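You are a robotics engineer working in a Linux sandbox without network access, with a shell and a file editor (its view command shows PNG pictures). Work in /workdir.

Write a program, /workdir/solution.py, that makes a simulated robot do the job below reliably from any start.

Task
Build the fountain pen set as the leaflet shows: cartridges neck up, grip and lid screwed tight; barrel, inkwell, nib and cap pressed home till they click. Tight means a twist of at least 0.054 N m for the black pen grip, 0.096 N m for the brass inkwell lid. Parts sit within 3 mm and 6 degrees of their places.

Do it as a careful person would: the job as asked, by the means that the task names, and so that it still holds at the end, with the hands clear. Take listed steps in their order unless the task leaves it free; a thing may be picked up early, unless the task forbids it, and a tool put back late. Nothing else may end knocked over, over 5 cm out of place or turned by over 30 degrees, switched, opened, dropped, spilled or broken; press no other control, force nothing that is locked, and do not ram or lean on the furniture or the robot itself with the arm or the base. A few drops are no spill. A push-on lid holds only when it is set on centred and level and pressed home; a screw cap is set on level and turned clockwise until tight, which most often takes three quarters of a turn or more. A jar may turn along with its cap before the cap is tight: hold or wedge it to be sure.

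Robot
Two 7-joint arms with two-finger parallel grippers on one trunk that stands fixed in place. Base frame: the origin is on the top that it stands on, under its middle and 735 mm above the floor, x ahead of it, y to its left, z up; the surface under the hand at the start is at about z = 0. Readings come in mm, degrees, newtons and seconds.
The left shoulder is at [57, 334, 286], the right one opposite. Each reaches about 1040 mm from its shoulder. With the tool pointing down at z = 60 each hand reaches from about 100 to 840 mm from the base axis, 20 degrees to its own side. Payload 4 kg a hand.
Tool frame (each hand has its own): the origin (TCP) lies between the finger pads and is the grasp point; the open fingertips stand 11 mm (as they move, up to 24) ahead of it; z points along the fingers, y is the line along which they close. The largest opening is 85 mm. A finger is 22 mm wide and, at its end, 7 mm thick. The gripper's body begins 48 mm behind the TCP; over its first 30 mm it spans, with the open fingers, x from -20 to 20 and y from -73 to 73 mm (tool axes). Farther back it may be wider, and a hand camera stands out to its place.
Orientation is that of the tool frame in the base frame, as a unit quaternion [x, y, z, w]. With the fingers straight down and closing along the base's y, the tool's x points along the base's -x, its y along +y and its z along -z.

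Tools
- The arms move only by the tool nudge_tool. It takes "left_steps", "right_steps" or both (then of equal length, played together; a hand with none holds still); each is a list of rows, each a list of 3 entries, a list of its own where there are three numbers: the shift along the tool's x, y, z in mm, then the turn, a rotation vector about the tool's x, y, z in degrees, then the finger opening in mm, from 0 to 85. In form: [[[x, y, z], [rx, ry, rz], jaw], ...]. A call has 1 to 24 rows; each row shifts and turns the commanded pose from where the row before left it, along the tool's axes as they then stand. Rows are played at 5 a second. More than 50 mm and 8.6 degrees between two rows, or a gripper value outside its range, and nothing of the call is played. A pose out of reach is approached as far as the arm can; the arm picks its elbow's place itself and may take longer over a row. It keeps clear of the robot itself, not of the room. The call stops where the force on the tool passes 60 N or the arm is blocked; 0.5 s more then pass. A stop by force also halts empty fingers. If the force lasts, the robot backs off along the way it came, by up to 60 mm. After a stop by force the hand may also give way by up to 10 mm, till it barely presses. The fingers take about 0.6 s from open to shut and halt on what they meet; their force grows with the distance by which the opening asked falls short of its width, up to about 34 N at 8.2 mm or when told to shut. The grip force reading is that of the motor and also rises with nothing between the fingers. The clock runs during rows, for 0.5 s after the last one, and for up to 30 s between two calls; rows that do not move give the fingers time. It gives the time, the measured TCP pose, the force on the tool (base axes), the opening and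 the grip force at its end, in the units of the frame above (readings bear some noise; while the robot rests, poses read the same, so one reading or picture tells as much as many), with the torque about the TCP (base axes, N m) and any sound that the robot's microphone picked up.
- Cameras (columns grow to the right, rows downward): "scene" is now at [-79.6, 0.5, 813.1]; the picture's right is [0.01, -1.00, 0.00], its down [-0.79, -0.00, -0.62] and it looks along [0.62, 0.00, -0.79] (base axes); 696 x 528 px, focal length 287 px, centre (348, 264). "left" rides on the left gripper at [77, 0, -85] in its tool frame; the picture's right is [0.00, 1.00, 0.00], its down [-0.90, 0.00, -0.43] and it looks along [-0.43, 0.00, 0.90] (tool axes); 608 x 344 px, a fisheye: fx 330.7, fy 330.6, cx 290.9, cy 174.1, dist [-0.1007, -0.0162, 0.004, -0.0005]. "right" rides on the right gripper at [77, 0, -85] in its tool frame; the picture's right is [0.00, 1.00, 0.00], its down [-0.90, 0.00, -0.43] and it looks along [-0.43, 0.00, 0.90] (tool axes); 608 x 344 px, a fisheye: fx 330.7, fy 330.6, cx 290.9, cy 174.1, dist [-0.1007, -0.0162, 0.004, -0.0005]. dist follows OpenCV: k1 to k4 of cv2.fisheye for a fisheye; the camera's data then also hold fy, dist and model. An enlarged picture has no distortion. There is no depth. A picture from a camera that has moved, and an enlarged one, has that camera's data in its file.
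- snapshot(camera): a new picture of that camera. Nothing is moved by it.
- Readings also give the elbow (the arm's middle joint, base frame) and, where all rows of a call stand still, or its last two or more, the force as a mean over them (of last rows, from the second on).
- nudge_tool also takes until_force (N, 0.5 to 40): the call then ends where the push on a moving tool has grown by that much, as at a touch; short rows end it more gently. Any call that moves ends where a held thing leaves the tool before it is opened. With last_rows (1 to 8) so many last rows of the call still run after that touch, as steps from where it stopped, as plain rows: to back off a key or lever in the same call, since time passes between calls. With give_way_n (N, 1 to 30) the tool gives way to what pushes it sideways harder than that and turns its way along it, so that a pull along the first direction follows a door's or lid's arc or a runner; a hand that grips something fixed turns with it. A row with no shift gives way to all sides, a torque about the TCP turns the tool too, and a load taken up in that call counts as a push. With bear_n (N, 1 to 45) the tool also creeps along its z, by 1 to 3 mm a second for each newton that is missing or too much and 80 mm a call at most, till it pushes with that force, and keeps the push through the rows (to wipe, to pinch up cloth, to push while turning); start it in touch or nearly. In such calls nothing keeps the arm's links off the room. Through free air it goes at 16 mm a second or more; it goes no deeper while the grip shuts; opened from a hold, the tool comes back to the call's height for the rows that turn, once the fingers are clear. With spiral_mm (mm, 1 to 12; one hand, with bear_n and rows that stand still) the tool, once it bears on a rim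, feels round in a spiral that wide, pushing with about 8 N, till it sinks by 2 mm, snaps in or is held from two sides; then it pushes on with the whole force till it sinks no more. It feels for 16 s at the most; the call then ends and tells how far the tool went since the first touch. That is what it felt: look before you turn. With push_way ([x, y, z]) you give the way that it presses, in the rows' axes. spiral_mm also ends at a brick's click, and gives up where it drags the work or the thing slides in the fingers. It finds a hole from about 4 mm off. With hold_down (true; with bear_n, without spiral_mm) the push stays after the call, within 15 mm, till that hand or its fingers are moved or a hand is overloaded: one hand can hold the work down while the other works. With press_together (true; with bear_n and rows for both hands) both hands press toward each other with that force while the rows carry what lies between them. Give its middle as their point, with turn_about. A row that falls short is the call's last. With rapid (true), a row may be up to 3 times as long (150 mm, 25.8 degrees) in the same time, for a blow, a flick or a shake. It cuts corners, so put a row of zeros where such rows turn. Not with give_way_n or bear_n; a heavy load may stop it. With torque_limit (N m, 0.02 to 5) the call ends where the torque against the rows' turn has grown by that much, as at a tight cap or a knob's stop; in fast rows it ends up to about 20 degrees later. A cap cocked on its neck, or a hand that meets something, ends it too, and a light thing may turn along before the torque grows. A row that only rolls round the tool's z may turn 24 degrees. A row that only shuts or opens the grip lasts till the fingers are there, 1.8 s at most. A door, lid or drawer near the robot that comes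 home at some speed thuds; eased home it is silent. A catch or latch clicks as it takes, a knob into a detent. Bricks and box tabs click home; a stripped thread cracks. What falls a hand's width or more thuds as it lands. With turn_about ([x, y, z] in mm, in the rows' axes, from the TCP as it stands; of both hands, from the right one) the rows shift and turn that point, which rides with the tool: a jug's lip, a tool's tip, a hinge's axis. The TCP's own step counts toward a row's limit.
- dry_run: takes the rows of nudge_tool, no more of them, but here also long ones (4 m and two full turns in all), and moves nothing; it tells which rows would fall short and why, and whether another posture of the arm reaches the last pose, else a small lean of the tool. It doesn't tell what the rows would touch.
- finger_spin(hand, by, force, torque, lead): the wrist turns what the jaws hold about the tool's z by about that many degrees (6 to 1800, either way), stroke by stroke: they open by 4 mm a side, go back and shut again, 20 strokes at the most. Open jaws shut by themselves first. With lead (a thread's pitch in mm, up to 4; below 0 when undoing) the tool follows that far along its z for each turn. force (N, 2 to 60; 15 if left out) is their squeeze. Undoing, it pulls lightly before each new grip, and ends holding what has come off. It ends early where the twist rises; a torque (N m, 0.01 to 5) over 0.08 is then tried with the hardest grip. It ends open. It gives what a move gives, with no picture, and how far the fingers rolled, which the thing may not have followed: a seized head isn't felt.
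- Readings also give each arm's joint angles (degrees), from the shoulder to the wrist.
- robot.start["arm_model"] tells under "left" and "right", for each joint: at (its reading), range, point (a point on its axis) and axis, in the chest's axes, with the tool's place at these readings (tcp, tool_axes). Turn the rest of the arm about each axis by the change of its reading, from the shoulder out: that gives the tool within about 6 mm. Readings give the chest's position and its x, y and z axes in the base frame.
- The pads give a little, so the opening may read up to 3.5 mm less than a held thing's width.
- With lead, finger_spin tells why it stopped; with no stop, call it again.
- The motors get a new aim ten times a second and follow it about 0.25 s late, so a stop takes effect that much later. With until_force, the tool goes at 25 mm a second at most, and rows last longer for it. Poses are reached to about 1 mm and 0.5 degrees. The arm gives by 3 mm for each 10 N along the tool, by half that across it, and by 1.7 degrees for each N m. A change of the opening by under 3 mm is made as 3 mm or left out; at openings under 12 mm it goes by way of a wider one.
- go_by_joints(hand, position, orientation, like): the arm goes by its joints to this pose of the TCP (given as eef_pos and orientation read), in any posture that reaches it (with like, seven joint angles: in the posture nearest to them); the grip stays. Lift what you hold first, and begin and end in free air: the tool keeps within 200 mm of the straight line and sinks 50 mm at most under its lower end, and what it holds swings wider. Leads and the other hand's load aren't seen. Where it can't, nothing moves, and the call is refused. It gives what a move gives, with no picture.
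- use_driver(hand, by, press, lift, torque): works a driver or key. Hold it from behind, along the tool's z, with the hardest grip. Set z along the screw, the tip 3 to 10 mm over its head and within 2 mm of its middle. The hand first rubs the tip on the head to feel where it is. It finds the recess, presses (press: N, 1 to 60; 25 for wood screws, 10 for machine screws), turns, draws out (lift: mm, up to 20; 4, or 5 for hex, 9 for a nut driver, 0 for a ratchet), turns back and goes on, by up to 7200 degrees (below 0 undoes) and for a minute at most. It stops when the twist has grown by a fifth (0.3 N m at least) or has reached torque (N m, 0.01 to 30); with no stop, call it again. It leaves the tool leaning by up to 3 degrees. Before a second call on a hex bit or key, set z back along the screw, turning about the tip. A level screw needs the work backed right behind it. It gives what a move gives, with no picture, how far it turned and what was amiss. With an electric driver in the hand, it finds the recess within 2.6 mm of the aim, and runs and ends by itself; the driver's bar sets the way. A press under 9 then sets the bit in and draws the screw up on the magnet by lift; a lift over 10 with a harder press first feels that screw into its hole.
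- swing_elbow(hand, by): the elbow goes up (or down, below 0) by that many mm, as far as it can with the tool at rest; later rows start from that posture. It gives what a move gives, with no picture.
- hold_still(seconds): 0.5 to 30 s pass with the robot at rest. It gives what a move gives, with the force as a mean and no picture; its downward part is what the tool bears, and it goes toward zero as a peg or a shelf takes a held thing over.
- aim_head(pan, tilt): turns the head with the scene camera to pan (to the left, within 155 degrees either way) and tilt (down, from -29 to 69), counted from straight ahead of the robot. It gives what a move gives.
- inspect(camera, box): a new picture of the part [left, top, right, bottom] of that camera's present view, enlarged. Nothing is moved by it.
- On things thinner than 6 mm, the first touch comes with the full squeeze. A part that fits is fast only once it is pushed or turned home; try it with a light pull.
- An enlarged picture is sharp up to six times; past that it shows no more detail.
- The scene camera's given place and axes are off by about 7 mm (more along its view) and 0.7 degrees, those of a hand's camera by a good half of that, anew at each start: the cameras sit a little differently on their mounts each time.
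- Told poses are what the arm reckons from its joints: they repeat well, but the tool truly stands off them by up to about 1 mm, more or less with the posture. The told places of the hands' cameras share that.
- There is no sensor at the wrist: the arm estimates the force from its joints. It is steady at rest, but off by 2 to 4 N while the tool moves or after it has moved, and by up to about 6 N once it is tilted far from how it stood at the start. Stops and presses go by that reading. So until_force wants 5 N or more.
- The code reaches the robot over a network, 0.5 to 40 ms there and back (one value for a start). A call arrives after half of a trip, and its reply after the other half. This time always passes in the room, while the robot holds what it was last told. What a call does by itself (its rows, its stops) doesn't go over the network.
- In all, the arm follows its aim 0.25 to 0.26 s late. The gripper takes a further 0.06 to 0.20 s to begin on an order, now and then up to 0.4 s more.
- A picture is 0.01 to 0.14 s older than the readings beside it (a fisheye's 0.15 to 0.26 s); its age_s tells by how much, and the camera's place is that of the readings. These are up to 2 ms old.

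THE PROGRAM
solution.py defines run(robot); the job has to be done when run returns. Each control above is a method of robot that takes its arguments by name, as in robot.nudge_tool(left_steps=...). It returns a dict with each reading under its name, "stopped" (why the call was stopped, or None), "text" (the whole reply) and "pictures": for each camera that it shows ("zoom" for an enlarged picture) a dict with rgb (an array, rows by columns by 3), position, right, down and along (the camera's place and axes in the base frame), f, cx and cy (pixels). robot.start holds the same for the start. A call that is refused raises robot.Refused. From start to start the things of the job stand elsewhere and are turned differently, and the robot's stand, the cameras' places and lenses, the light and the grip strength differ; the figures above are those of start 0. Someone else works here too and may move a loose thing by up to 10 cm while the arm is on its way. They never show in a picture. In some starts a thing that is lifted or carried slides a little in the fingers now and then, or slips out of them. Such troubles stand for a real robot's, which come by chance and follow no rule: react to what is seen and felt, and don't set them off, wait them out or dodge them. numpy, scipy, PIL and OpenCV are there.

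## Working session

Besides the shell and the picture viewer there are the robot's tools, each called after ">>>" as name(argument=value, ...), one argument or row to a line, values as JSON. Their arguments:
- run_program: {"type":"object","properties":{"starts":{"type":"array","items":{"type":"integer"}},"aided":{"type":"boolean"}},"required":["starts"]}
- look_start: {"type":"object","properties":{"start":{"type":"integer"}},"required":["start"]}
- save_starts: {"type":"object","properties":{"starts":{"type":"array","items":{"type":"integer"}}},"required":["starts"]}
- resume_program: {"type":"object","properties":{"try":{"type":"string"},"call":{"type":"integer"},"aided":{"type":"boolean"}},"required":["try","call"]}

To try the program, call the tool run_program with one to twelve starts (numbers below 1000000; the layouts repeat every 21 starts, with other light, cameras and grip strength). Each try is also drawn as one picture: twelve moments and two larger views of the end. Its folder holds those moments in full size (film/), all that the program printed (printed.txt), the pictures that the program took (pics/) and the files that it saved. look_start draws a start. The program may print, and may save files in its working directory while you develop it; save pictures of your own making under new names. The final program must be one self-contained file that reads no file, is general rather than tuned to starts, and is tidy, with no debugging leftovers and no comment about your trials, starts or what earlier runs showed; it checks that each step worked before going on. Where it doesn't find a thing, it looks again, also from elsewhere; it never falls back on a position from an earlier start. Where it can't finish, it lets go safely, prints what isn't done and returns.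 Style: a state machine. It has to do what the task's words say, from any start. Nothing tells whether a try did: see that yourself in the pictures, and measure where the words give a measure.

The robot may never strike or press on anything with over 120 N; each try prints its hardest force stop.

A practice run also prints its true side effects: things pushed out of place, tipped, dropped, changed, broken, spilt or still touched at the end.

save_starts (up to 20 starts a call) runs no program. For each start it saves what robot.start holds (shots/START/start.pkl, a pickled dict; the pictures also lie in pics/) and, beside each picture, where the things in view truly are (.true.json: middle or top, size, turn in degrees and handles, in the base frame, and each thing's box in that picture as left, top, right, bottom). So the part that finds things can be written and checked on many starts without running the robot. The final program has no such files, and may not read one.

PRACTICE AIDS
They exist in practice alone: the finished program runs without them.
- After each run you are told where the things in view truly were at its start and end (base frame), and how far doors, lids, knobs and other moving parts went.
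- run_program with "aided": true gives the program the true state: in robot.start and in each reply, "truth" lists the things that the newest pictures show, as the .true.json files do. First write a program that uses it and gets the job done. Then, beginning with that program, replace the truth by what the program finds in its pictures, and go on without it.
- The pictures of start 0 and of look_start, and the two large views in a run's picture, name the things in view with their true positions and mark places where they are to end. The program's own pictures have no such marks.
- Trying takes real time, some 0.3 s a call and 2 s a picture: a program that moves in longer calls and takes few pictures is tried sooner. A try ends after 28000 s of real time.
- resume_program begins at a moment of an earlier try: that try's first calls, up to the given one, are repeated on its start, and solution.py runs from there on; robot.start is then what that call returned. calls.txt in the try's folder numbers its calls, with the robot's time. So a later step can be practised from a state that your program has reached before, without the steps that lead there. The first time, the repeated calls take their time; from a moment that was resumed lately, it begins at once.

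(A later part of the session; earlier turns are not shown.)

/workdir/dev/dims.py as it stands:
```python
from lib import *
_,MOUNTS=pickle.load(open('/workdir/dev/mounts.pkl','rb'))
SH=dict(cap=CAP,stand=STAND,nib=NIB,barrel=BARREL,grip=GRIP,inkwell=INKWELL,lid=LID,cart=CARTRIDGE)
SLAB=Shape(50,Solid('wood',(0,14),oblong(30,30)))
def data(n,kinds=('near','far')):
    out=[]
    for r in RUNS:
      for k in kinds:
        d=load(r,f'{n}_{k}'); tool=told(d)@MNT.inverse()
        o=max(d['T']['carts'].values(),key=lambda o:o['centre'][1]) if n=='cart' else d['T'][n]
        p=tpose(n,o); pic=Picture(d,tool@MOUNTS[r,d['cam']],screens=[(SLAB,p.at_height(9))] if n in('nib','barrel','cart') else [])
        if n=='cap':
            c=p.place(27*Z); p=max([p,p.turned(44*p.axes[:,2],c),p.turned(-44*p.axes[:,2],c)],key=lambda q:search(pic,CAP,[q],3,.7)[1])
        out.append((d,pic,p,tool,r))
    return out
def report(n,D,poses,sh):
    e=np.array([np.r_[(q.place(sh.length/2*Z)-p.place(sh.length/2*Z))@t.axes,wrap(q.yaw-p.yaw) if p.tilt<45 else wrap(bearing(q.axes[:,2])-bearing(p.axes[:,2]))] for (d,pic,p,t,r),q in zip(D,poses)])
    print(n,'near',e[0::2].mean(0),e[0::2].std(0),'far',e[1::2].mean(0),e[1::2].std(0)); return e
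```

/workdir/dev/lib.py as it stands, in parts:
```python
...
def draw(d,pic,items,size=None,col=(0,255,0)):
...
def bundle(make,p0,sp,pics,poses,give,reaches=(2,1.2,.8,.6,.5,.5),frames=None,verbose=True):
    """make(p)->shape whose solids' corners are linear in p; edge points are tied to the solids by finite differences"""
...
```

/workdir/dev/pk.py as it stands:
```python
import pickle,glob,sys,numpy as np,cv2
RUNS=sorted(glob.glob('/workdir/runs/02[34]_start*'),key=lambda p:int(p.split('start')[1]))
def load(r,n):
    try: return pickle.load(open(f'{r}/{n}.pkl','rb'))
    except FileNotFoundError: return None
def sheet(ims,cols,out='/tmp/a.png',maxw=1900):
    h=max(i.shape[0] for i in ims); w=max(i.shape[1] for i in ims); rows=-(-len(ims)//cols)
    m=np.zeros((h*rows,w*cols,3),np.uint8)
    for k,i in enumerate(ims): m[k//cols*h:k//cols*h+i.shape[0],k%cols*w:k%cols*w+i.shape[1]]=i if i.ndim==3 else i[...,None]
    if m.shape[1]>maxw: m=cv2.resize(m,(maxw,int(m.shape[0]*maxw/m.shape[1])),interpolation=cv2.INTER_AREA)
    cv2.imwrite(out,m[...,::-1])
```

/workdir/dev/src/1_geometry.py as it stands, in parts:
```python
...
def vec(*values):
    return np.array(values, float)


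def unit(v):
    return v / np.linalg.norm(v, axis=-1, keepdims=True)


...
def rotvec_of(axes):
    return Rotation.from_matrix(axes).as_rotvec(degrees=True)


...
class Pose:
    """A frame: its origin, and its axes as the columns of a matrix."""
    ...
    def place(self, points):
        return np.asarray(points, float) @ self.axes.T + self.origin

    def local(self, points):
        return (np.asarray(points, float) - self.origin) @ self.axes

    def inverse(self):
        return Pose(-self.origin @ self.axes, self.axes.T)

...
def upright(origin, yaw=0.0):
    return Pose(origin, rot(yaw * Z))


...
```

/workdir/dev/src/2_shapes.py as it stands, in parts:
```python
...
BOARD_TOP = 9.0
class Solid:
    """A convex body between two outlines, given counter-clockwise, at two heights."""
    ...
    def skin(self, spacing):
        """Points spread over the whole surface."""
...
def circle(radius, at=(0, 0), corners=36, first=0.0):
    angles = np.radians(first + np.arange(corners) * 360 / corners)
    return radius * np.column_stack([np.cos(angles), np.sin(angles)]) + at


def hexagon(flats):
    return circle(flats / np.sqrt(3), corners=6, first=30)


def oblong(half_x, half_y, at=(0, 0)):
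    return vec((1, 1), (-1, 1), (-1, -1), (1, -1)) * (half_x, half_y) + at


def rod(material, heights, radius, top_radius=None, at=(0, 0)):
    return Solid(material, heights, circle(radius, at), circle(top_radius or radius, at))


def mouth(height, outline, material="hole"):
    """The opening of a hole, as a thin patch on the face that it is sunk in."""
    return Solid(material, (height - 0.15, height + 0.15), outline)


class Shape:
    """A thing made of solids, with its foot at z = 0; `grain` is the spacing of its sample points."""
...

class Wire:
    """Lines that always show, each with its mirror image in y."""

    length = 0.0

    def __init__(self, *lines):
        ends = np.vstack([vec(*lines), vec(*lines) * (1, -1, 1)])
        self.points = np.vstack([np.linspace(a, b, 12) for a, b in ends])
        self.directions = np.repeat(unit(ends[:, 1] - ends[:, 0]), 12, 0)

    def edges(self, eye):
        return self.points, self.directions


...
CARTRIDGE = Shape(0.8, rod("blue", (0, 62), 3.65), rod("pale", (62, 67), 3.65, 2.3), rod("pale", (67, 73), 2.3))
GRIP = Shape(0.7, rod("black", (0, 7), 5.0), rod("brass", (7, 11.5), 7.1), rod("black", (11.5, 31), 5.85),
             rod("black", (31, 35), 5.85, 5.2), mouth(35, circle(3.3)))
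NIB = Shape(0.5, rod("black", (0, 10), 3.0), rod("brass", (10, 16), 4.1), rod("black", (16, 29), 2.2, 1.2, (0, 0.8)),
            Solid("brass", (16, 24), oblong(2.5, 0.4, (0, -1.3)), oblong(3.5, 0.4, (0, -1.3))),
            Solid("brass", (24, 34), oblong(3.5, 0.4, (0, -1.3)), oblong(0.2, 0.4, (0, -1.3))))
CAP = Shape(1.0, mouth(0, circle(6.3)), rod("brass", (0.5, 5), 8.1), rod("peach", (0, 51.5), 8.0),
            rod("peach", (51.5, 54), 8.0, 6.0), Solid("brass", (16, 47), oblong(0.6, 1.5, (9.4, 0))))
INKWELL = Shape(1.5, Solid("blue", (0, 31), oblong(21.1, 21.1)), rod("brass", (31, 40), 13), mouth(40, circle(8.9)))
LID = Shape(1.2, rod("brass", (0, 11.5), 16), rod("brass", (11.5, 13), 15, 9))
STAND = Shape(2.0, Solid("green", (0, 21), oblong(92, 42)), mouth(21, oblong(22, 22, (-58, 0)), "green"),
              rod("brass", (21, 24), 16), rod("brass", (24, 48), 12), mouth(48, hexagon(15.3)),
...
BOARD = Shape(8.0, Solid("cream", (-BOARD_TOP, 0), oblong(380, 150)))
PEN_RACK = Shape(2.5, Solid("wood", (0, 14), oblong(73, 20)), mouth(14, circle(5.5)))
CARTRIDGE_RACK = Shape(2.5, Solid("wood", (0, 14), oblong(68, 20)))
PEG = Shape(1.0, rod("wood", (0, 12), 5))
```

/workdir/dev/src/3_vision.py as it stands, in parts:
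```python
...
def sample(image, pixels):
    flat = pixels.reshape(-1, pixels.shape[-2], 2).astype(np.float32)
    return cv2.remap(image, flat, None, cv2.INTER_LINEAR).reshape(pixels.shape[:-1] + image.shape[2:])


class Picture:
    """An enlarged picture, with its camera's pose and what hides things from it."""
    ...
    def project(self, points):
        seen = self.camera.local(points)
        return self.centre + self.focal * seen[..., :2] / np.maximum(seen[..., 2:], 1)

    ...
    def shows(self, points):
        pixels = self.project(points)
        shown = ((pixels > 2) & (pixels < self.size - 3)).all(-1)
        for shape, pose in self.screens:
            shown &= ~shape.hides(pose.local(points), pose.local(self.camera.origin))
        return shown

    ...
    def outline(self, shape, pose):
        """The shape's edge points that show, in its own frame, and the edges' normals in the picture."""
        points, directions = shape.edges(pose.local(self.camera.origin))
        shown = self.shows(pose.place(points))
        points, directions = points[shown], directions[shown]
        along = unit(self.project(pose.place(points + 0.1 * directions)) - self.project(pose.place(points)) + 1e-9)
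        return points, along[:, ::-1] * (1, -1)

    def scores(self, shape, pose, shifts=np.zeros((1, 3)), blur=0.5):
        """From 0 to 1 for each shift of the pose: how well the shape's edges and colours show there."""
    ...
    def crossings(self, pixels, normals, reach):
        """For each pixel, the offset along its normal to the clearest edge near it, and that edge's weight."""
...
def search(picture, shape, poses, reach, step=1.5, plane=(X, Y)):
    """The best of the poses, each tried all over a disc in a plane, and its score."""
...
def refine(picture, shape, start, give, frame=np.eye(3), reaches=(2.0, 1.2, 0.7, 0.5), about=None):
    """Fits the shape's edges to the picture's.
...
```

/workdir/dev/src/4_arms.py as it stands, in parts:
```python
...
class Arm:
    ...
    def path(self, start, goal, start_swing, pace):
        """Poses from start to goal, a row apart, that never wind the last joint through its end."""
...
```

View /tmp/a.png

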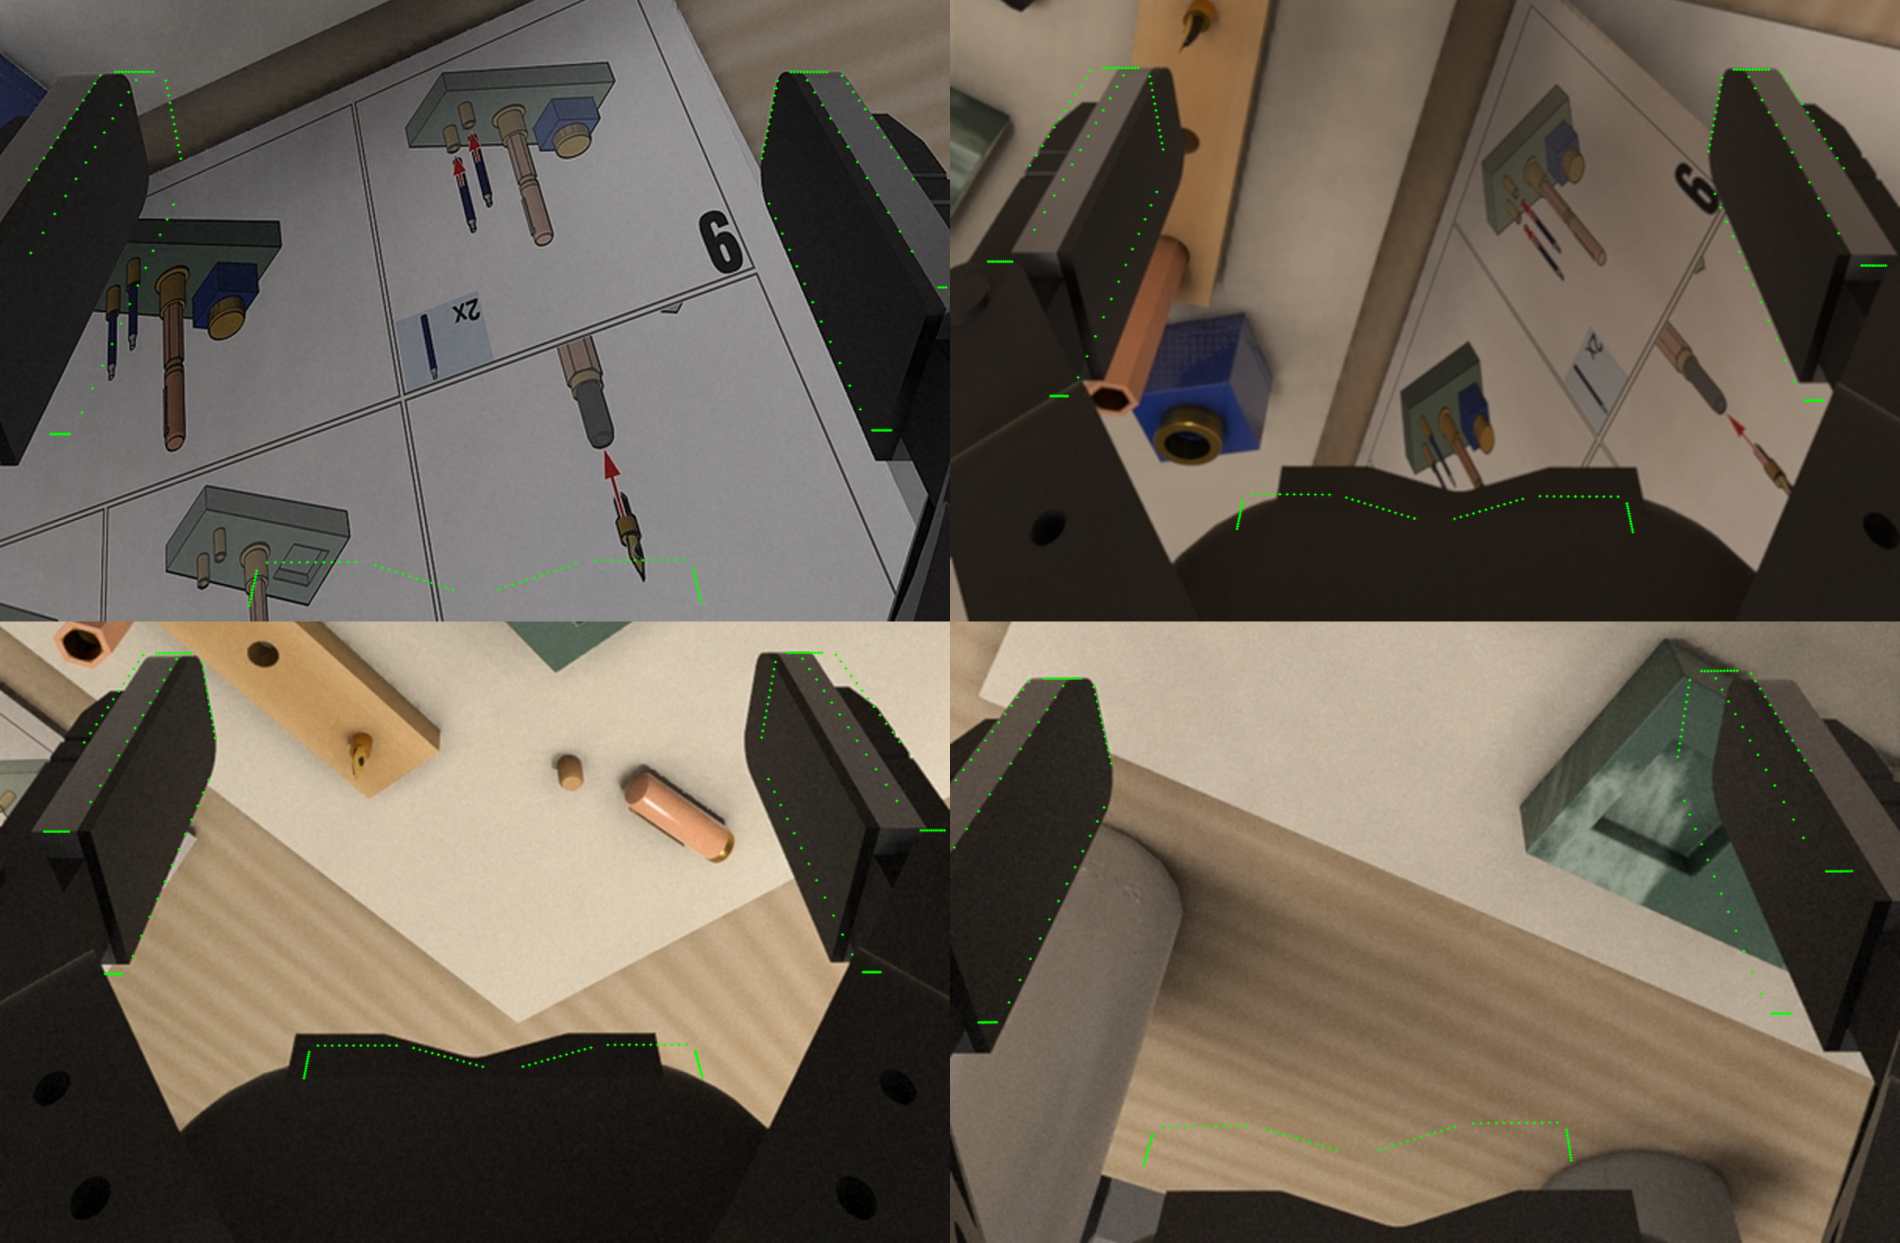

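```bash
cd /workdir/dev; python3 - <<'E'
s=open('src/2_shapes.py').read()
a=s.index('class Wire'); b=s.index('BARREL = ')
s=s[:a]+'''class Wire:
    """Lines that always show and black spots between them, each with its mirror image in y."""

    length = 0.0

    def __init__(self, lines, spots):
        ends = np.vstack([vec(*lines), vec(*lines) * (1, -1, 1)])
        self.points = np.vstack([np.linspace(a, b, 12) for a, b in ends])
        self.directions = np.repeat(unit(ends[:, 1] - ends[:, 0]), 12, 0)
        self.skin = np.vstack([spots, vec(*spots) * (1, -1, 1)])
        self.materials = np.full(len(self.skin), "hole")

    def hides(self, points, eye):
        return np.zeros(len(points), bool)

    def edges(self, eye):
        return self.points, self.directions


'''+s[b:]
open('src/2_shapes.py','w').write(s)
E
cat > calw.py <<'E'
from lib import *
def wire2(p):
    w,zt,hw,zb,tz,lay,th,px,pz,pw,pn,nd=p
    return Wire((((hw-1.5,w+1,zt-tz),(hw-1.5,w+6,zt-tz)),((7,w,zt),(-7,w,zt)),((-hw,w,6),(-hw,w,-24)),((-hw,w+.3,zb),(-hw,w+2.3,zb)),((hw,w+2,zb),(hw,w+4.5,zb)),
      ((hw,w+lay,6),(hw,w+lay,-22)),((hw,w+th,7),(hw,w+th,-12)),((px,pn+.6,pz),(px,pw-.6,pz)),((px,.2*pn,pz-.8*nd),(px,.9*pn,pz-.1*nd)),((px,pw,pz-.5),(px,pw,pz-2.5))),
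      [(x,42.65,z) for x in(-8,0,8) for z in(-22,-8,7)])
D=[(r,h,load(r,'cal_'+h)) for r in RUNS for h in('left','right')]
pics=[Picture(d,MNT,(np.log(150),0,0)) for _,_,d in D]
p=vec(42.65,11,10.9,-26.31,1.2,1.56,6.65,10.61,-48.69,15.27,7.83,2.11); W=wire2(p); poses=[]
for pic in pics:
    t0=time.time(); q,s=search(pic,W,[Pose(k*MNT.axes[:,2]) for k in np.arange(-13,14,1.)],11,.75,MNT.axes.T[:2])
    q=refine(pic,W,q,vec(3,3,3,.6,.6,.6)); poses.append(q); print('%.2f %.2f|'%(s,pic.scores(W,q,blur=.3)[0]),end='')
print(time.time()-t0)
p,poses=bundle(wire2,p,[.01,.01,.3,.5,1,.5,.5,6,4,3,2,1],pics,poses,vec(3,3,3,1,1,1),reaches=(1,.6,.5,.4,.3,.3,.3,.3))
C=[q.inverse()@MNT for q in poses]; W=wire2(p)
a=np.array([np.r_[(c.origin-MNT.origin)@MNT.axes,rotvec_of(c.axes@MNT.axes.T)@MNT.axes] for c in C]); print(a.mean(0),a.std(0))
pickle.dump((p,{(r,h):c for (r,h,_),c in zip(D,C)}),open('/workdir/dev/mounts.pkl','wb'))
for (r,h,d),pic,q,x in zip(D,pics,poses,a):
    pts,n=pic.outline(W,q); off,w=pic.crossings(pic.project(q.place(pts)),n,2.5); print(r[-7:],h[0],x,'res %.2f'%np.median(abs(off)),len(pts))
E
python3 calw.py; cat > /tmp/t.py <<'E'
import sys; sys.path.insert(0,'/workdir/dev')
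from dims import *
rows={}
for n in('stand','inkwell','barrel'):
    sh=SH[n]; E=[]
    for k,(d,pic,p,t,r) in enumerate(data(n)):
        q=refine(pic,sh,search(pic,sh,[p],4,1)[0],vec(5,5,3,.1,.1,2)); e=q.place(sh.length/2*Z)-p.place(sh.length/2*Z); E.append(np.r_[e@t.axes,e])
    E=np.array(E); print(n,E[0::2].mean(0),E[0::2].std(0),'far',E[1::2].mean(0),E[1::2].std(0),'diff',(E[1::2]-E[0::2]).std(0)[:3])
E
python3 /tmp/t.py
```

```text
0.89 0.94|0.92 0.95|0.93 0.95|0.87 0.90|0.92 0.97|0.93 0.95|0.94 0.96|0.89 0.95|0.94 0.97|0.84 0.94|0.93 0.94|0.94 0.97|0.95 0.96|0.91 0.96|0.93 0.95|0.91 0.97|0.95 0.96|0.88 0.93|0.94 0.97|0.93 0.94|0.5858371257781982
[ 42.65  11.    10.89 -26.31   1.18   1.58   6.67  10.68 -48.76  15.26   7.82   2.11] 
 +- [0.01 0.01 0.02 0.03 0.08 0.03 0.03 0.24 0.14 0.06 0.05 0.01] med res 0.031
[ 0.93 -0.2  -0.43  0.12 -0.04  0.08] [2.64 2.11 4.42 0.19 0.25 0.21]
_start1 l [ 3.99 -4.87 -3.86 -0.07  0.56  0.5 ] res 0.30 231
_start1 r [-6.55  1.03 -1.68  0.09 -0.09 -0.02] res 0.15 226
_start2 l [ 0.05 -0.35  4.72 -0.06  0.17 -0.01] res 0.34 216
_start2 r [ 4.34 -1.17  1.33 -0.31 -0.07 -0.01] res 0.29 228
_start3 l [2.94 1.9  1.35 0.23 0.22 0.14] res 0.11 228
_start3 r [ 1.68 -0.28  1.08  0.19 -0.53  0.24] res 0.24 233
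_start4 l [-0.63 -1.14 -3.21  0.16  0.05  0.42] res 0.29 240
_start4 r [-1.58 -0.24 -0.41  0.2  -0.19 -0.06] res 0.13 230
_start5 l [ 2.79  1.51 -0.98  0.48 -0.12  0.15] res 0.12 233
_start5 r [ 2.91 -1.2  10.18 -0.21  0.25  0.14] res 0.21 132
_start6 l [-2.23 -3.62 -8.98  0.11 -0.28 -0.03] res 0.15 240
_start6 r [0.99 0.54 2.55 0.13 0.02 0.08] res 0.10 227
_start7 l [ 1.27  1.61 -7.83 -0.02 -0.49  0.42] res 0.09 240
_start7 r [ 1.67  1.32  7.52  0.28  0.28 -0.07] res 0.11 214
_start8 l [ 3.58  1.16 -3.67  0.13 -0.1  -0.37] res 0.08 235
_start8 r [ 5.    2.77 -0.9   0.44 -0.19  0.09] res 0.17 228
start10 l [-0.49 -2.97 -0.71 -0.03 -0.03  0.02] res 0.11 237
start10 r [-0.57 -2.82  0.36  0.17 -0.02 -0.2 ] res 0.14 235
start11 l [ 0.08 -0.66 -2.76  0.28 -0.    0.3 ] res 0.10 240
start11 r [-0.58  3.36 -2.69  0.17 -0.18 -0.04] res 0.13 240
stand [-0.02 -0.1   0.8  -0.21 -0.15 -0.8 ] [0.79 0.49 0.28 0.69 0.58 0.28] far [ 0.12 -0.08  0.93 -0.25 -0.12 -0.93] [0.91 0.58 0.38 0.74 0.75 0.38] diff [0.29 0.24 0.28]
inkwell [-0.4   0.05  0.72  0.27 -0.07 -0.72] [0.82 1.27 0.37 1.09 1.08 0.38] far [-0.42 -0.    1.08  0.29 -0.09 -1.08] [0.85 1.27 0.45 1.1  1.1  0.45] diff [0.14 0.23 0.29]
barrel [ 0.5  -0.21 -0.41 -0.02 -0.38  0.41] [0.41 0.35 0.48 0.34 0.57 0.48] far [ 0.53 -0.15 -0.63  0.01 -0.28  0.63] [0.35 0.48 0.57 0.49 0.58 0.57] diff [0.39 0.23 0.56]
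```

```bash
cd /workdir/dev
cat > /tmp/t.py <<'E'
import sys; sys.path.insert(0,'/workdir/dev')
from dims import *
def lid(p):
    r,h,r2=p; return Shape(1.2, rod("brass", (0, h), r), rod("brass", (h, 13), r2, .1))
def grip(p):
    r0,z1,r1,z2,r2,z3,r3,L,b=p; return Shape(0.7, rod("black", (0, z1), r0), rod("brass", (z1, z2), r1), rod("black", (z2, z3), r2), rod("black", (z3, L), r2, r3), mouth(L, circle(b)))
def cap(p):
    b,z0,z1,r,z2,r2,L,c0,c1,cx,cy,ct=p; return Shape(1.0, mouth(0, circle(b)), rod("brass", (z0, z1), r+.15), rod("peach", (0, z2), r), rod("peach", (z2, L), r, r2), Solid("brass", (c0, c1), oblong(ct, cy, (cx, 0))))
def cart(p):
    r,z1,z2,r2,L=p; return Shape(0.8, rod("blue", (0, z1), r), rod("pale", (z1, z2), r, r2), rod("pale", (z2, L), r2))
def nib(p):
    r,z2,fr,fr2,fy,fz,w0,w1,zm,by,L=p
    return Shape(0.5, rod("black", (0, 10), 3.0), rod("brass", (10, z2), r), rod("black", (z2, fz), fr, fr2, (0, fy)),
            Solid("brass", (z2, zm), oblong(w0, 0.25, (0, by)), oblong(w1, 0.25, (0, by))), Solid("brass", (zm, L), oblong(w1, 0.25, (0, by)), oblong(0.1, 0.25, (0, by))))
ims=[]
for n,mk,p,sp,g in [('lid',lid,[16,11.5,15],[1,1,1],vec(3,3,.4,.15,.15,.01)),('grip',grip,[5,7,7.1,11.5,5.85,31,5.2,35,3.3],[1,1,1,1,1,1,1,.5,.01],vec(3,3,.4,.7,.7,2)),
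   ('cap',cap,[6.3,.7,5,8,52,6.5,54,16,47,9.4,1.5,.5],[1,1,1,1,1,1,.5,2,2,1,1,.3],vec(3,3,.4,4,4,2)),('cart',cart,[3.65,62,67,2.2,73],[1,3,3,1,.3],vec(3,3,.4,.7,.7,.01)),
   ('nib',nib,[4.1,16,2.2,1.2,.5,29,2.5,3.5,24,-1.3,34],[1,1,1,1,1,2,1,1,2,1,.3],vec(3,3,.4,.2,.2,1))]:
    D=data(n); sh=mk(p); q=[refine(pic,sh,search(pic,sh,[p0],2.5,.5)[0],g,reaches=(1,.7,.5)) for d,pic,p0,t,r in D]
    p,q=bundle(mk,p,sp,[x[1] for x in D],q,g,reaches=(1.2,1,.8,.6,.5,.4,.4)); e=report(n,D,q,mk(p))
    ims+=[draw(D[k][0],D[k][1],[(mk(p),q[k])],370) for k in(0,4,8,12,16)]
sheet(ims,5)
E
python3 /tmp/t.py
```

```text
[15.98 11.13 15.13] 
 +- [0.01 0.08 0.01] med res 0.140
lid near [ 0.31 -0.3   0.1   0.  ] [1.03 1.14 0.22 0.  ] far [ 0.4  -0.25  0.07  0.  ] [1.08 1.18 0.21 0.  ]
[ 4.93  6.83  7.23 11.98  5.77 30.98  5.1  34.88  3.3 ] 
 +- [0.02 0.02 0.02 0.02 0.01 0.03 0.03 0.03 0.01] med res 0.077
grip near [-0.31  0.25 -0.05  0.12] [1.   1.28 0.24 0.24] far [-0.42  0.22  0.33 -0.03] [0.94 1.18 0.2  0.64]
[ 6.62  1.01  4.9   8.11 52.14  6.55 53.6  15.92 47.1   9.48  1.19  0.46] 
 +- [0.05 0.02 0.02 0.01 0.05 0.07 0.05 0.09 0.11 0.02 0.06 0.01] med res 0.088
cap near [ 0.41 -0.17 -0.06  0.17] [0.82 0.64 0.27 0.27] far [ 0.44 -0.02  0.01  0.21] [0.9  0.7  0.23 0.3 ]
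[ 3.68 63.52 68.94  2.32 72.91] 
 +- [0.01 0.31 0.31 0.01 0.29] med res 0.066
cart near [ 0.34  0.07 -0.2   0.  ] [0.58 1.1  0.21 0.  ] far [ 0.03  0.07 -0.03  0.  ] [0.6  1.11 0.19 0.  ]
[ 4.23 16.92  2.37  1.03  0.36 28.89  2.36  3.12 23.31 -0.92 33.47] 
 +- [0.01 0.07 0.02 0.02 0.02 0.12 0.04 0.03 0.1  0.02 0.1 ] med res 0.120
nib near [0.31 0.22 0.04 0.11] [0.67 0.64 0.08 0.38] far [0.32 0.26 0.04 0.12] [0.63 0.69 0.05 0.25]
```

View /tmp/a.png

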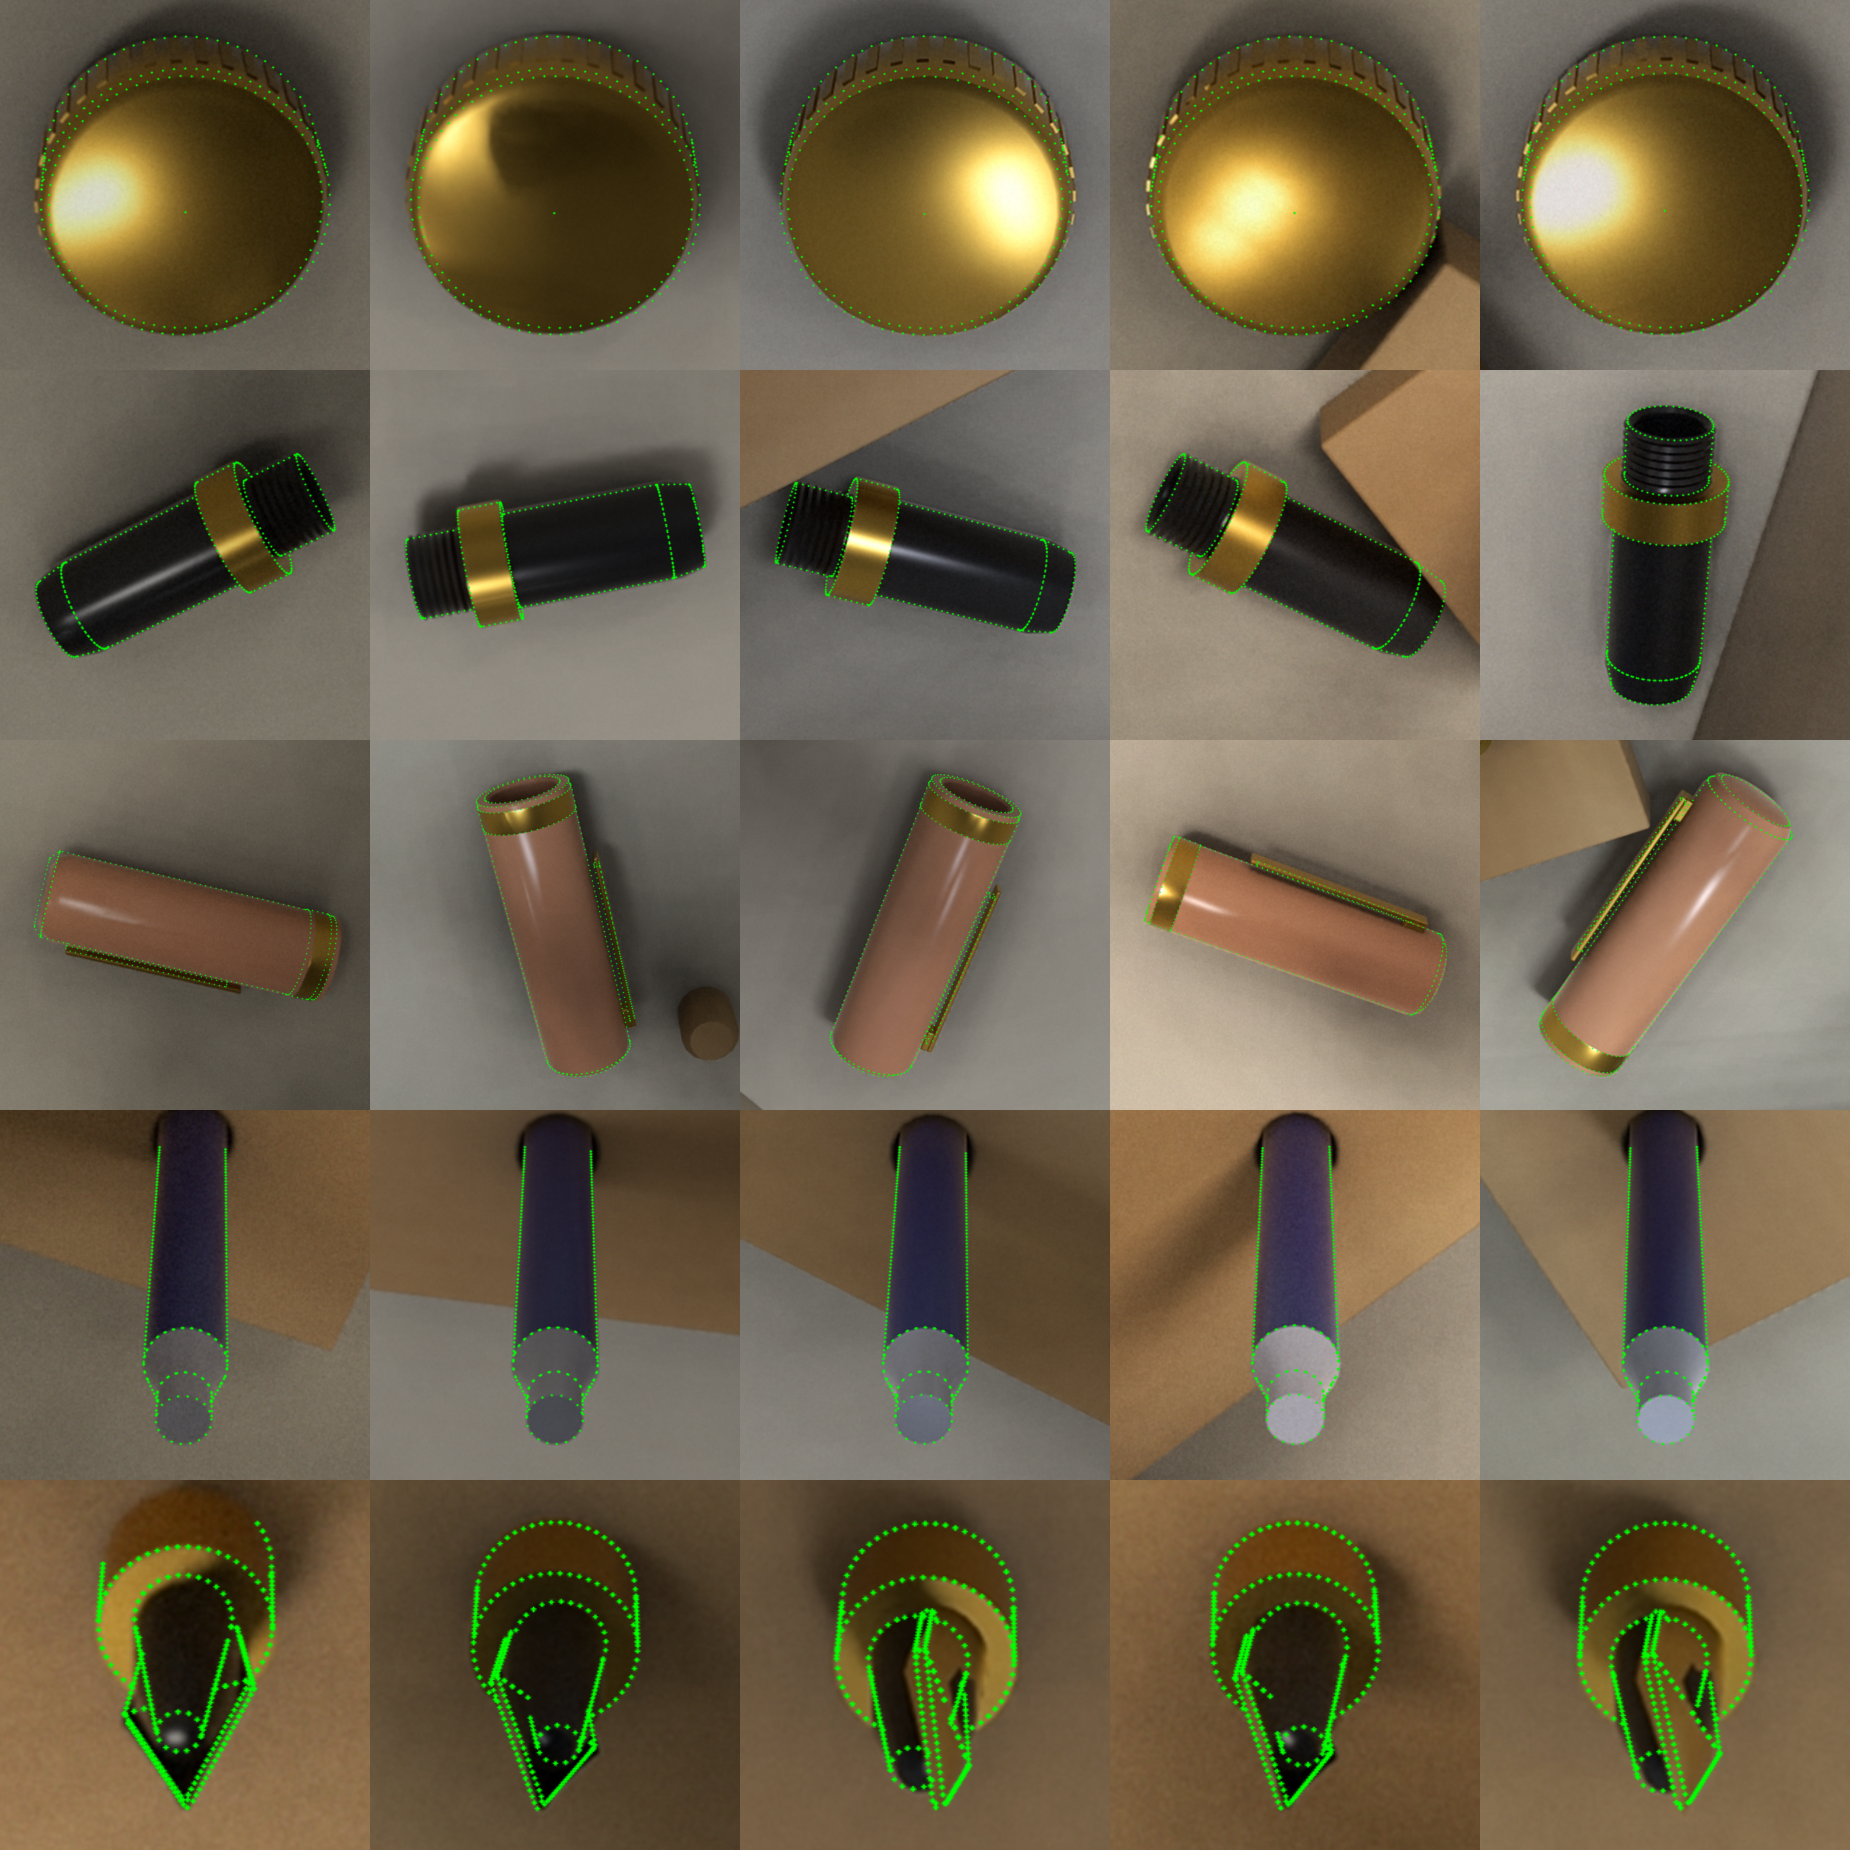

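```bash
cd /workdir/dev; python3 - <<'E'
s=open('src/2_shapes.py').read()
a=s.index('BARREL = ')
s=s[:a]+'''BARREL = Shape(1.2, Solid("peach", (0, 70), hexagon(15)), mouth(70, circle(5.5)))
CARTRIDGE = Shape(0.8, rod("blue", (0, 63.5), 3.68), rod("pale", (63.5, 69), 3.68, 2.3), rod("pale", (69, 73), 2.3))
GRIP = Shape(0.7, mouth(0, circle(3.9)), rod("black", (0, 6.9), 4.95), rod("brass", (6.9, 12), 7.2),
             rod("black", (12, 31), 5.8), rod("black", (31, 35), 5.8, 5.1), mouth(35, circle(3.3)))
NIB = Shape(0.5, rod("black", (0, 10), 3.0), rod("brass", (10, 17), 4.2), rod("black", (17, 29), 2.4, 1.0, (0, 0.4)),
            Solid("brass", (17, 23.3), oblong(2.4, 0.25, (0, -0.9)), oblong(3.2, 0.25, (0, -0.9))),
            Solid("brass", (23.3, 33.6), oblong(3.2, 0.25, (0, -0.9)), oblong(0.1, 0.25, (0, -0.9))))
CAP = Shape(1.0, mouth(0, circle(6.6)), rod("brass", (1, 4.9), 8.25), rod("peach", (0, 52.1), 8.1),
            rod("peach", (52.1, 53.6), 8.1, 6.6), Solid("brass", (16, 47), oblong(0.45, 1.3, (9.5, 0))))
INKWELL = Shape(1.5, Solid("blue", (0, 31), oblong(21, 21)), rod("brass", (31, 40), 13), mouth(40, circle(8.9)))
LID = Shape(1.2, mouth(0, circle(13.5), "brass"), rod("brass", (0, 11.1), 16), rod("brass", (11.1, 13), 15.1, 0.1))
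STAND = Shape(2.0, Solid("green", (0, 21), oblong(92, 42)), mouth(21, oblong(22, 22, (-58, 0)), "green"),
              rod("brass", (21, 24), 16), rod("brass", (24, 48), 12), mouth(48, hexagon(15.3)),
              *(rod("brass", (21, 42), 6, at=(58, y)) for y in (-17.8, 17.8)),
              *(mouth(42, circle(4.2, (58, y))) for y in (-17.8, 17.8)))
BOARD = Shape(8.0, Solid("cream", (-BOARD_TOP, 0), oblong(380, 150)))
PEN_RACK = Shape(2.5, Solid("wood", (0, 14), oblong(73, 20)), mouth(14, circle(5.5)))
CARTRIDGE_RACK = Shape(2.5, Solid("wood", (0, 14), oblong(68, 20)))
PEG = Shape(1.0, rod("wood", (0, 12), 5))
LEAFLET = Shape(8.0, Solid("paper", (0, 265), oblong(210, 96), oblong(210, 1)))


'''
open('src/2_shapes.py','w').write(s)
E
cat > /tmp/t.py <<'E'
import sys; sys.path.insert(0,'/workdir/dev')
from dims import *
print(load(RUNS[0],'sl')['T']['leaflet'])
def penrack(p):
    a,b,r,h,pr,ph,px,py=p; return Shape(2.5, Solid("wood", (0, h), oblong(a, b)), mouth(h, circle(r)), rod('wood',(0,ph),pr,at=(px,py)))
def cartrack(p):
    a,b,h=p; return Shape(2.5, Solid("wood", (0, h), oblong(a, b)))
for names,mk,p,sp,at in[(('nib','barrel','cap'),penrack,[73,20,5.5,14,5,12,-135,-55],[3,3,1,.2,1,3,4,4],(-125,70)),(('cart',),cartrack,[68,20,14],[4,4,.2],(202,-70))]:
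    D=[x for n in names for x in data(n)]; q=[]; P=[]
    for d,pic,p0,t,r in D:
        pic.screens=[]; b=d['T']['board']; B=upright(b['centre'][:2]+[9],b['yaw'])@Pose((*at,0)); P.append(B)
        q.append(refine(pic,mk(p),search(pic,mk(p),[B],4,1)[0],vec(5,5,.5,.1,.1,1),reaches=(3,2,1)))
    p,q=bundle(mk,p,sp,[x[1] for x in D],q,vec(3,3,.5,.1,.1,1),reaches=(4,3,2,1.2,1,.8,.6)); print(np.median([a.local(b.origin) for a,b in zip(P,q)],0))
E
python3 /tmp/t.py
cat > /tmp/t2.py <<'E'
import sys; sys.path.insert(0,'/workdir/dev')
from dims import *
S={}; tone={}
for n in SH:
  for d,pic,p,t,r in data(n):
    b=d['T']['board']; B=upright(b['centre'][:2]+[9],b['yaw']); g=B.place([(x,y,0) for x in range(-370,371,10) for y in range(-140,141,10)]); g=g[pic.shows(g)]
    tone.setdefault((r,d['cam']),[]).append(sample(pic.tones,pic.project(g)))
for k in tone:
    a=np.vstack(tone[k]); m=np.median(a,0); tone[k]=m
print(np.array(list(tone.values())).T)
for n,sh in SH.items():
  for d,pic,p,t,r in data(n):
    q=refine(pic,sh,search(pic,sh,[p],2.5,.7)[0],vec(3,3,.5,.2,.2,1)); m=~sh.hides(sh.skin,q.local(pic.camera.origin))&pic.shows(q.place(sh.skin))
    for mat in set(sh.materials[m]): S.setdefault((n,mat),[]).append(sample(pic.tones,pic.project(q.place(sh.skin[m&(sh.materials==mat)])))-tone[r,d['cam']])
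    b=d['T']['board']; B=upright(b['centre'][:2]+[9],b['yaw'])
    for nm,g in(('rack',[(x,y,14) for x in range(-190,-55,7) for y in(55,60,80,85)]),('board',[(x,y,0) for x in range(-370,371,10) for y in (-140,-130,-10,0,130,140)]),('table',[(x,y,-9) for x in range(-370,371,10) for y in (-190,-180,-170,162)])):
        g=B.place(g); g=g[pic.shows(g)]
        if len(g): S.setdefault((nm,''),[]).append(sample(pic.tones,pic.project(g))-tone[r,d['cam']])
for k,v in S.items():
    a=np.vstack(v); print('%-18s'%' '.join(k),*[np.percentile(a[:,i],[5,20,50,80,95]) for i in range(3)])
E
python3 /tmp/t2.py
```

```text
{'name': 'pen set leaflet', 'centre': [572.0, -50.0, 133.0], 'size': [420.0, 193.0, 265.0], 'yaw': -90.0, 'tilt': 0, 'foot_top_z': [0.0, 265.0]}
[  73.63   19.92    5.96   13.98    5.15   11.28 -135.29  -54.98] 
 +- [0.05 0.01 0.02 0.06 0.03 0.25 0.18 0.16] med res 0.056
[-0.   -0.17 -0.21]
[68.08 19.92 13.92] 
 +- [0.12 0.02 0.08] med res 0.041
[-2.26 -0.14 -0.5 ]
[[ 4.72  5.09  4.85  4.96  4.83  4.84  5.02  4.93  4.97  4.76  4.75  5.03  4.72  4.93  4.89  4.86  4.87  5.05  4.94  4.7 ]
 [ 0.06  0.05  0.02  0.05  0.02  0.11  0.08  0.09  0.01  0.08  0.08  0.03  0.04  0.04  0.08  0.02  0.06  0.06  0.04  0.1 ]
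 [-0.12 -0.07 -0.07 -0.1  -0.06 -0.15 -0.13 -0.13 -0.07 -0.14 -0.16 -0.09 -0.07 -0.1  -0.14 -0.03 -0.12 -0.11 -0.06 -0.16]]
cap peach          [-0.73 -0.46 -0.25 -0.09  0.03] [0.14 0.21 0.28 0.3  0.32] [-0.34 -0.19 -0.17 -0.12 -0.07]
cap brass          [-1.06 -0.86 -0.58 -0.3  -0.1 ] [0.09 0.14 0.19 0.23 0.27] [-0.87 -0.78 -0.48 -0.28 -0.14]
board              [-0.96 -0.25  0.05  0.2   0.31] [-0.19 -0.01 -0.    0.01  0.03] [-0.04 -0.01  0.    0.01  0.04]
cap hole           [-1.26 -1.01 -0.65 -0.36 -0.18] [0.18 0.28 0.32 0.34 0.38] [-0.26 -0.22 -0.18 -0.15 -0.11]
table              [-1.05 -0.53 -0.2  -0.07  0.06] [0.01 0.06 0.08 0.09 0.1 ] [-0.13 -0.11 -0.09 -0.06  0.02]
rack               [-0.63 -0.37 -0.17 -0.02  0.11] [0.13 0.15 0.17 0.19 0.26] [-0.3  -0.27 -0.24 -0.22 -0.16]
stand green        [-0.93 -0.7  -0.44 -0.08  0.23] [-0.28 -0.25 -0.18 -0.07 -0.03] [-0.06 -0.04 -0.02  0.01  0.07]
stand hole         [-2.46 -1.93 -1.62 -1.3  -0.95] [-0.16 -0.07  0.03  0.22  0.34] [-1.19 -0.86 -0.7  -0.4  -0.11]
stand brass        [-1.27 -1.02 -0.76 -0.35  0.22] [-0.13 -0.03  0.13  0.2   0.27] [-0.99 -0.8  -0.65 -0.41 -0.12]
nib black          [-1.62 -1.44 -1.19 -0.8  -0.48] [0.09 0.16 0.2  0.24 0.31] [-0.8  -0.64 -0.35 -0.23 -0.1 ]
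nib brass          [-1.95 -1.02 -0.66 -0.4  -0.16] [0.16 0.2  0.26 0.34 0.4 ] [-1.03 -0.82 -0.61 -0.43 -0.25]
barrel peach       [-0.8  -0.58 -0.4  -0.24 -0.1 ] [0.19 0.26 0.3  0.32 0.34] [-0.3  -0.28 -0.25 -0.18 -0.11]
barrel hole        [-3.11 -2.97 -2.68 -1.79 -1.31] [-0.02  0.24  0.48  0.61  0.8 ] [-1.46 -1.01 -0.22  0.04  0.13]
grip black         [-1.84 -1.6  -1.32 -0.85 -0.58] [-0.04 -0.01  0.01  0.03  0.14] [-0.21 -0.03  0.01  0.08  0.12]
grip hole          [-2.56 -2.12 -1.55 -1.01 -0.57] [-0.05 -0.01  0.02  0.05  0.13] [-0.11 -0.04 -0.    0.05  0.11]
grip brass         [-1.43 -0.88 -0.54 -0.32  0.05] [0.05 0.13 0.19 0.22 0.26] [-0.87 -0.8  -0.55 -0.3  -0.13]
inkwell hole       [-2.54 -2.26 -2.05 -1.77 -1.51] [-0.73 -0.66 -0.42 -0.12  0.14] [-0.39  0.31  0.92  1.03  1.09]
inkwell blue       [-1.1  -0.9  -0.31 -0.15 -0.03] [-0.4  -0.27 -0.03 -0.01  0.  ] [0.03 0.06 0.16 0.68 0.79]
inkwell brass      [-1.67 -1.36 -0.96 -0.65 -0.39] [-0.37 -0.25  0.07  0.2   0.22] [-0.84 -0.77  0.03  0.53  0.7 ]
lid brass          [-0.95 -0.77 -0.53 -0.26  0.42] [0.04 0.13 0.19 0.21 0.23] [-0.85 -0.78 -0.62 -0.31 -0.12]
cart pale          [-0.36 -0.25 -0.12  0.07  0.14] [-0.06 -0.04 -0.02 -0.01  0.01] [0.04 0.08 0.11 0.14 0.17]
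cart blue          [-1.32 -1.13 -0.91 -0.61 -0.4 ] [0.   0.07 0.14 0.17 0.19] [-0.03  0.05  0.29  0.46  0.57]
```

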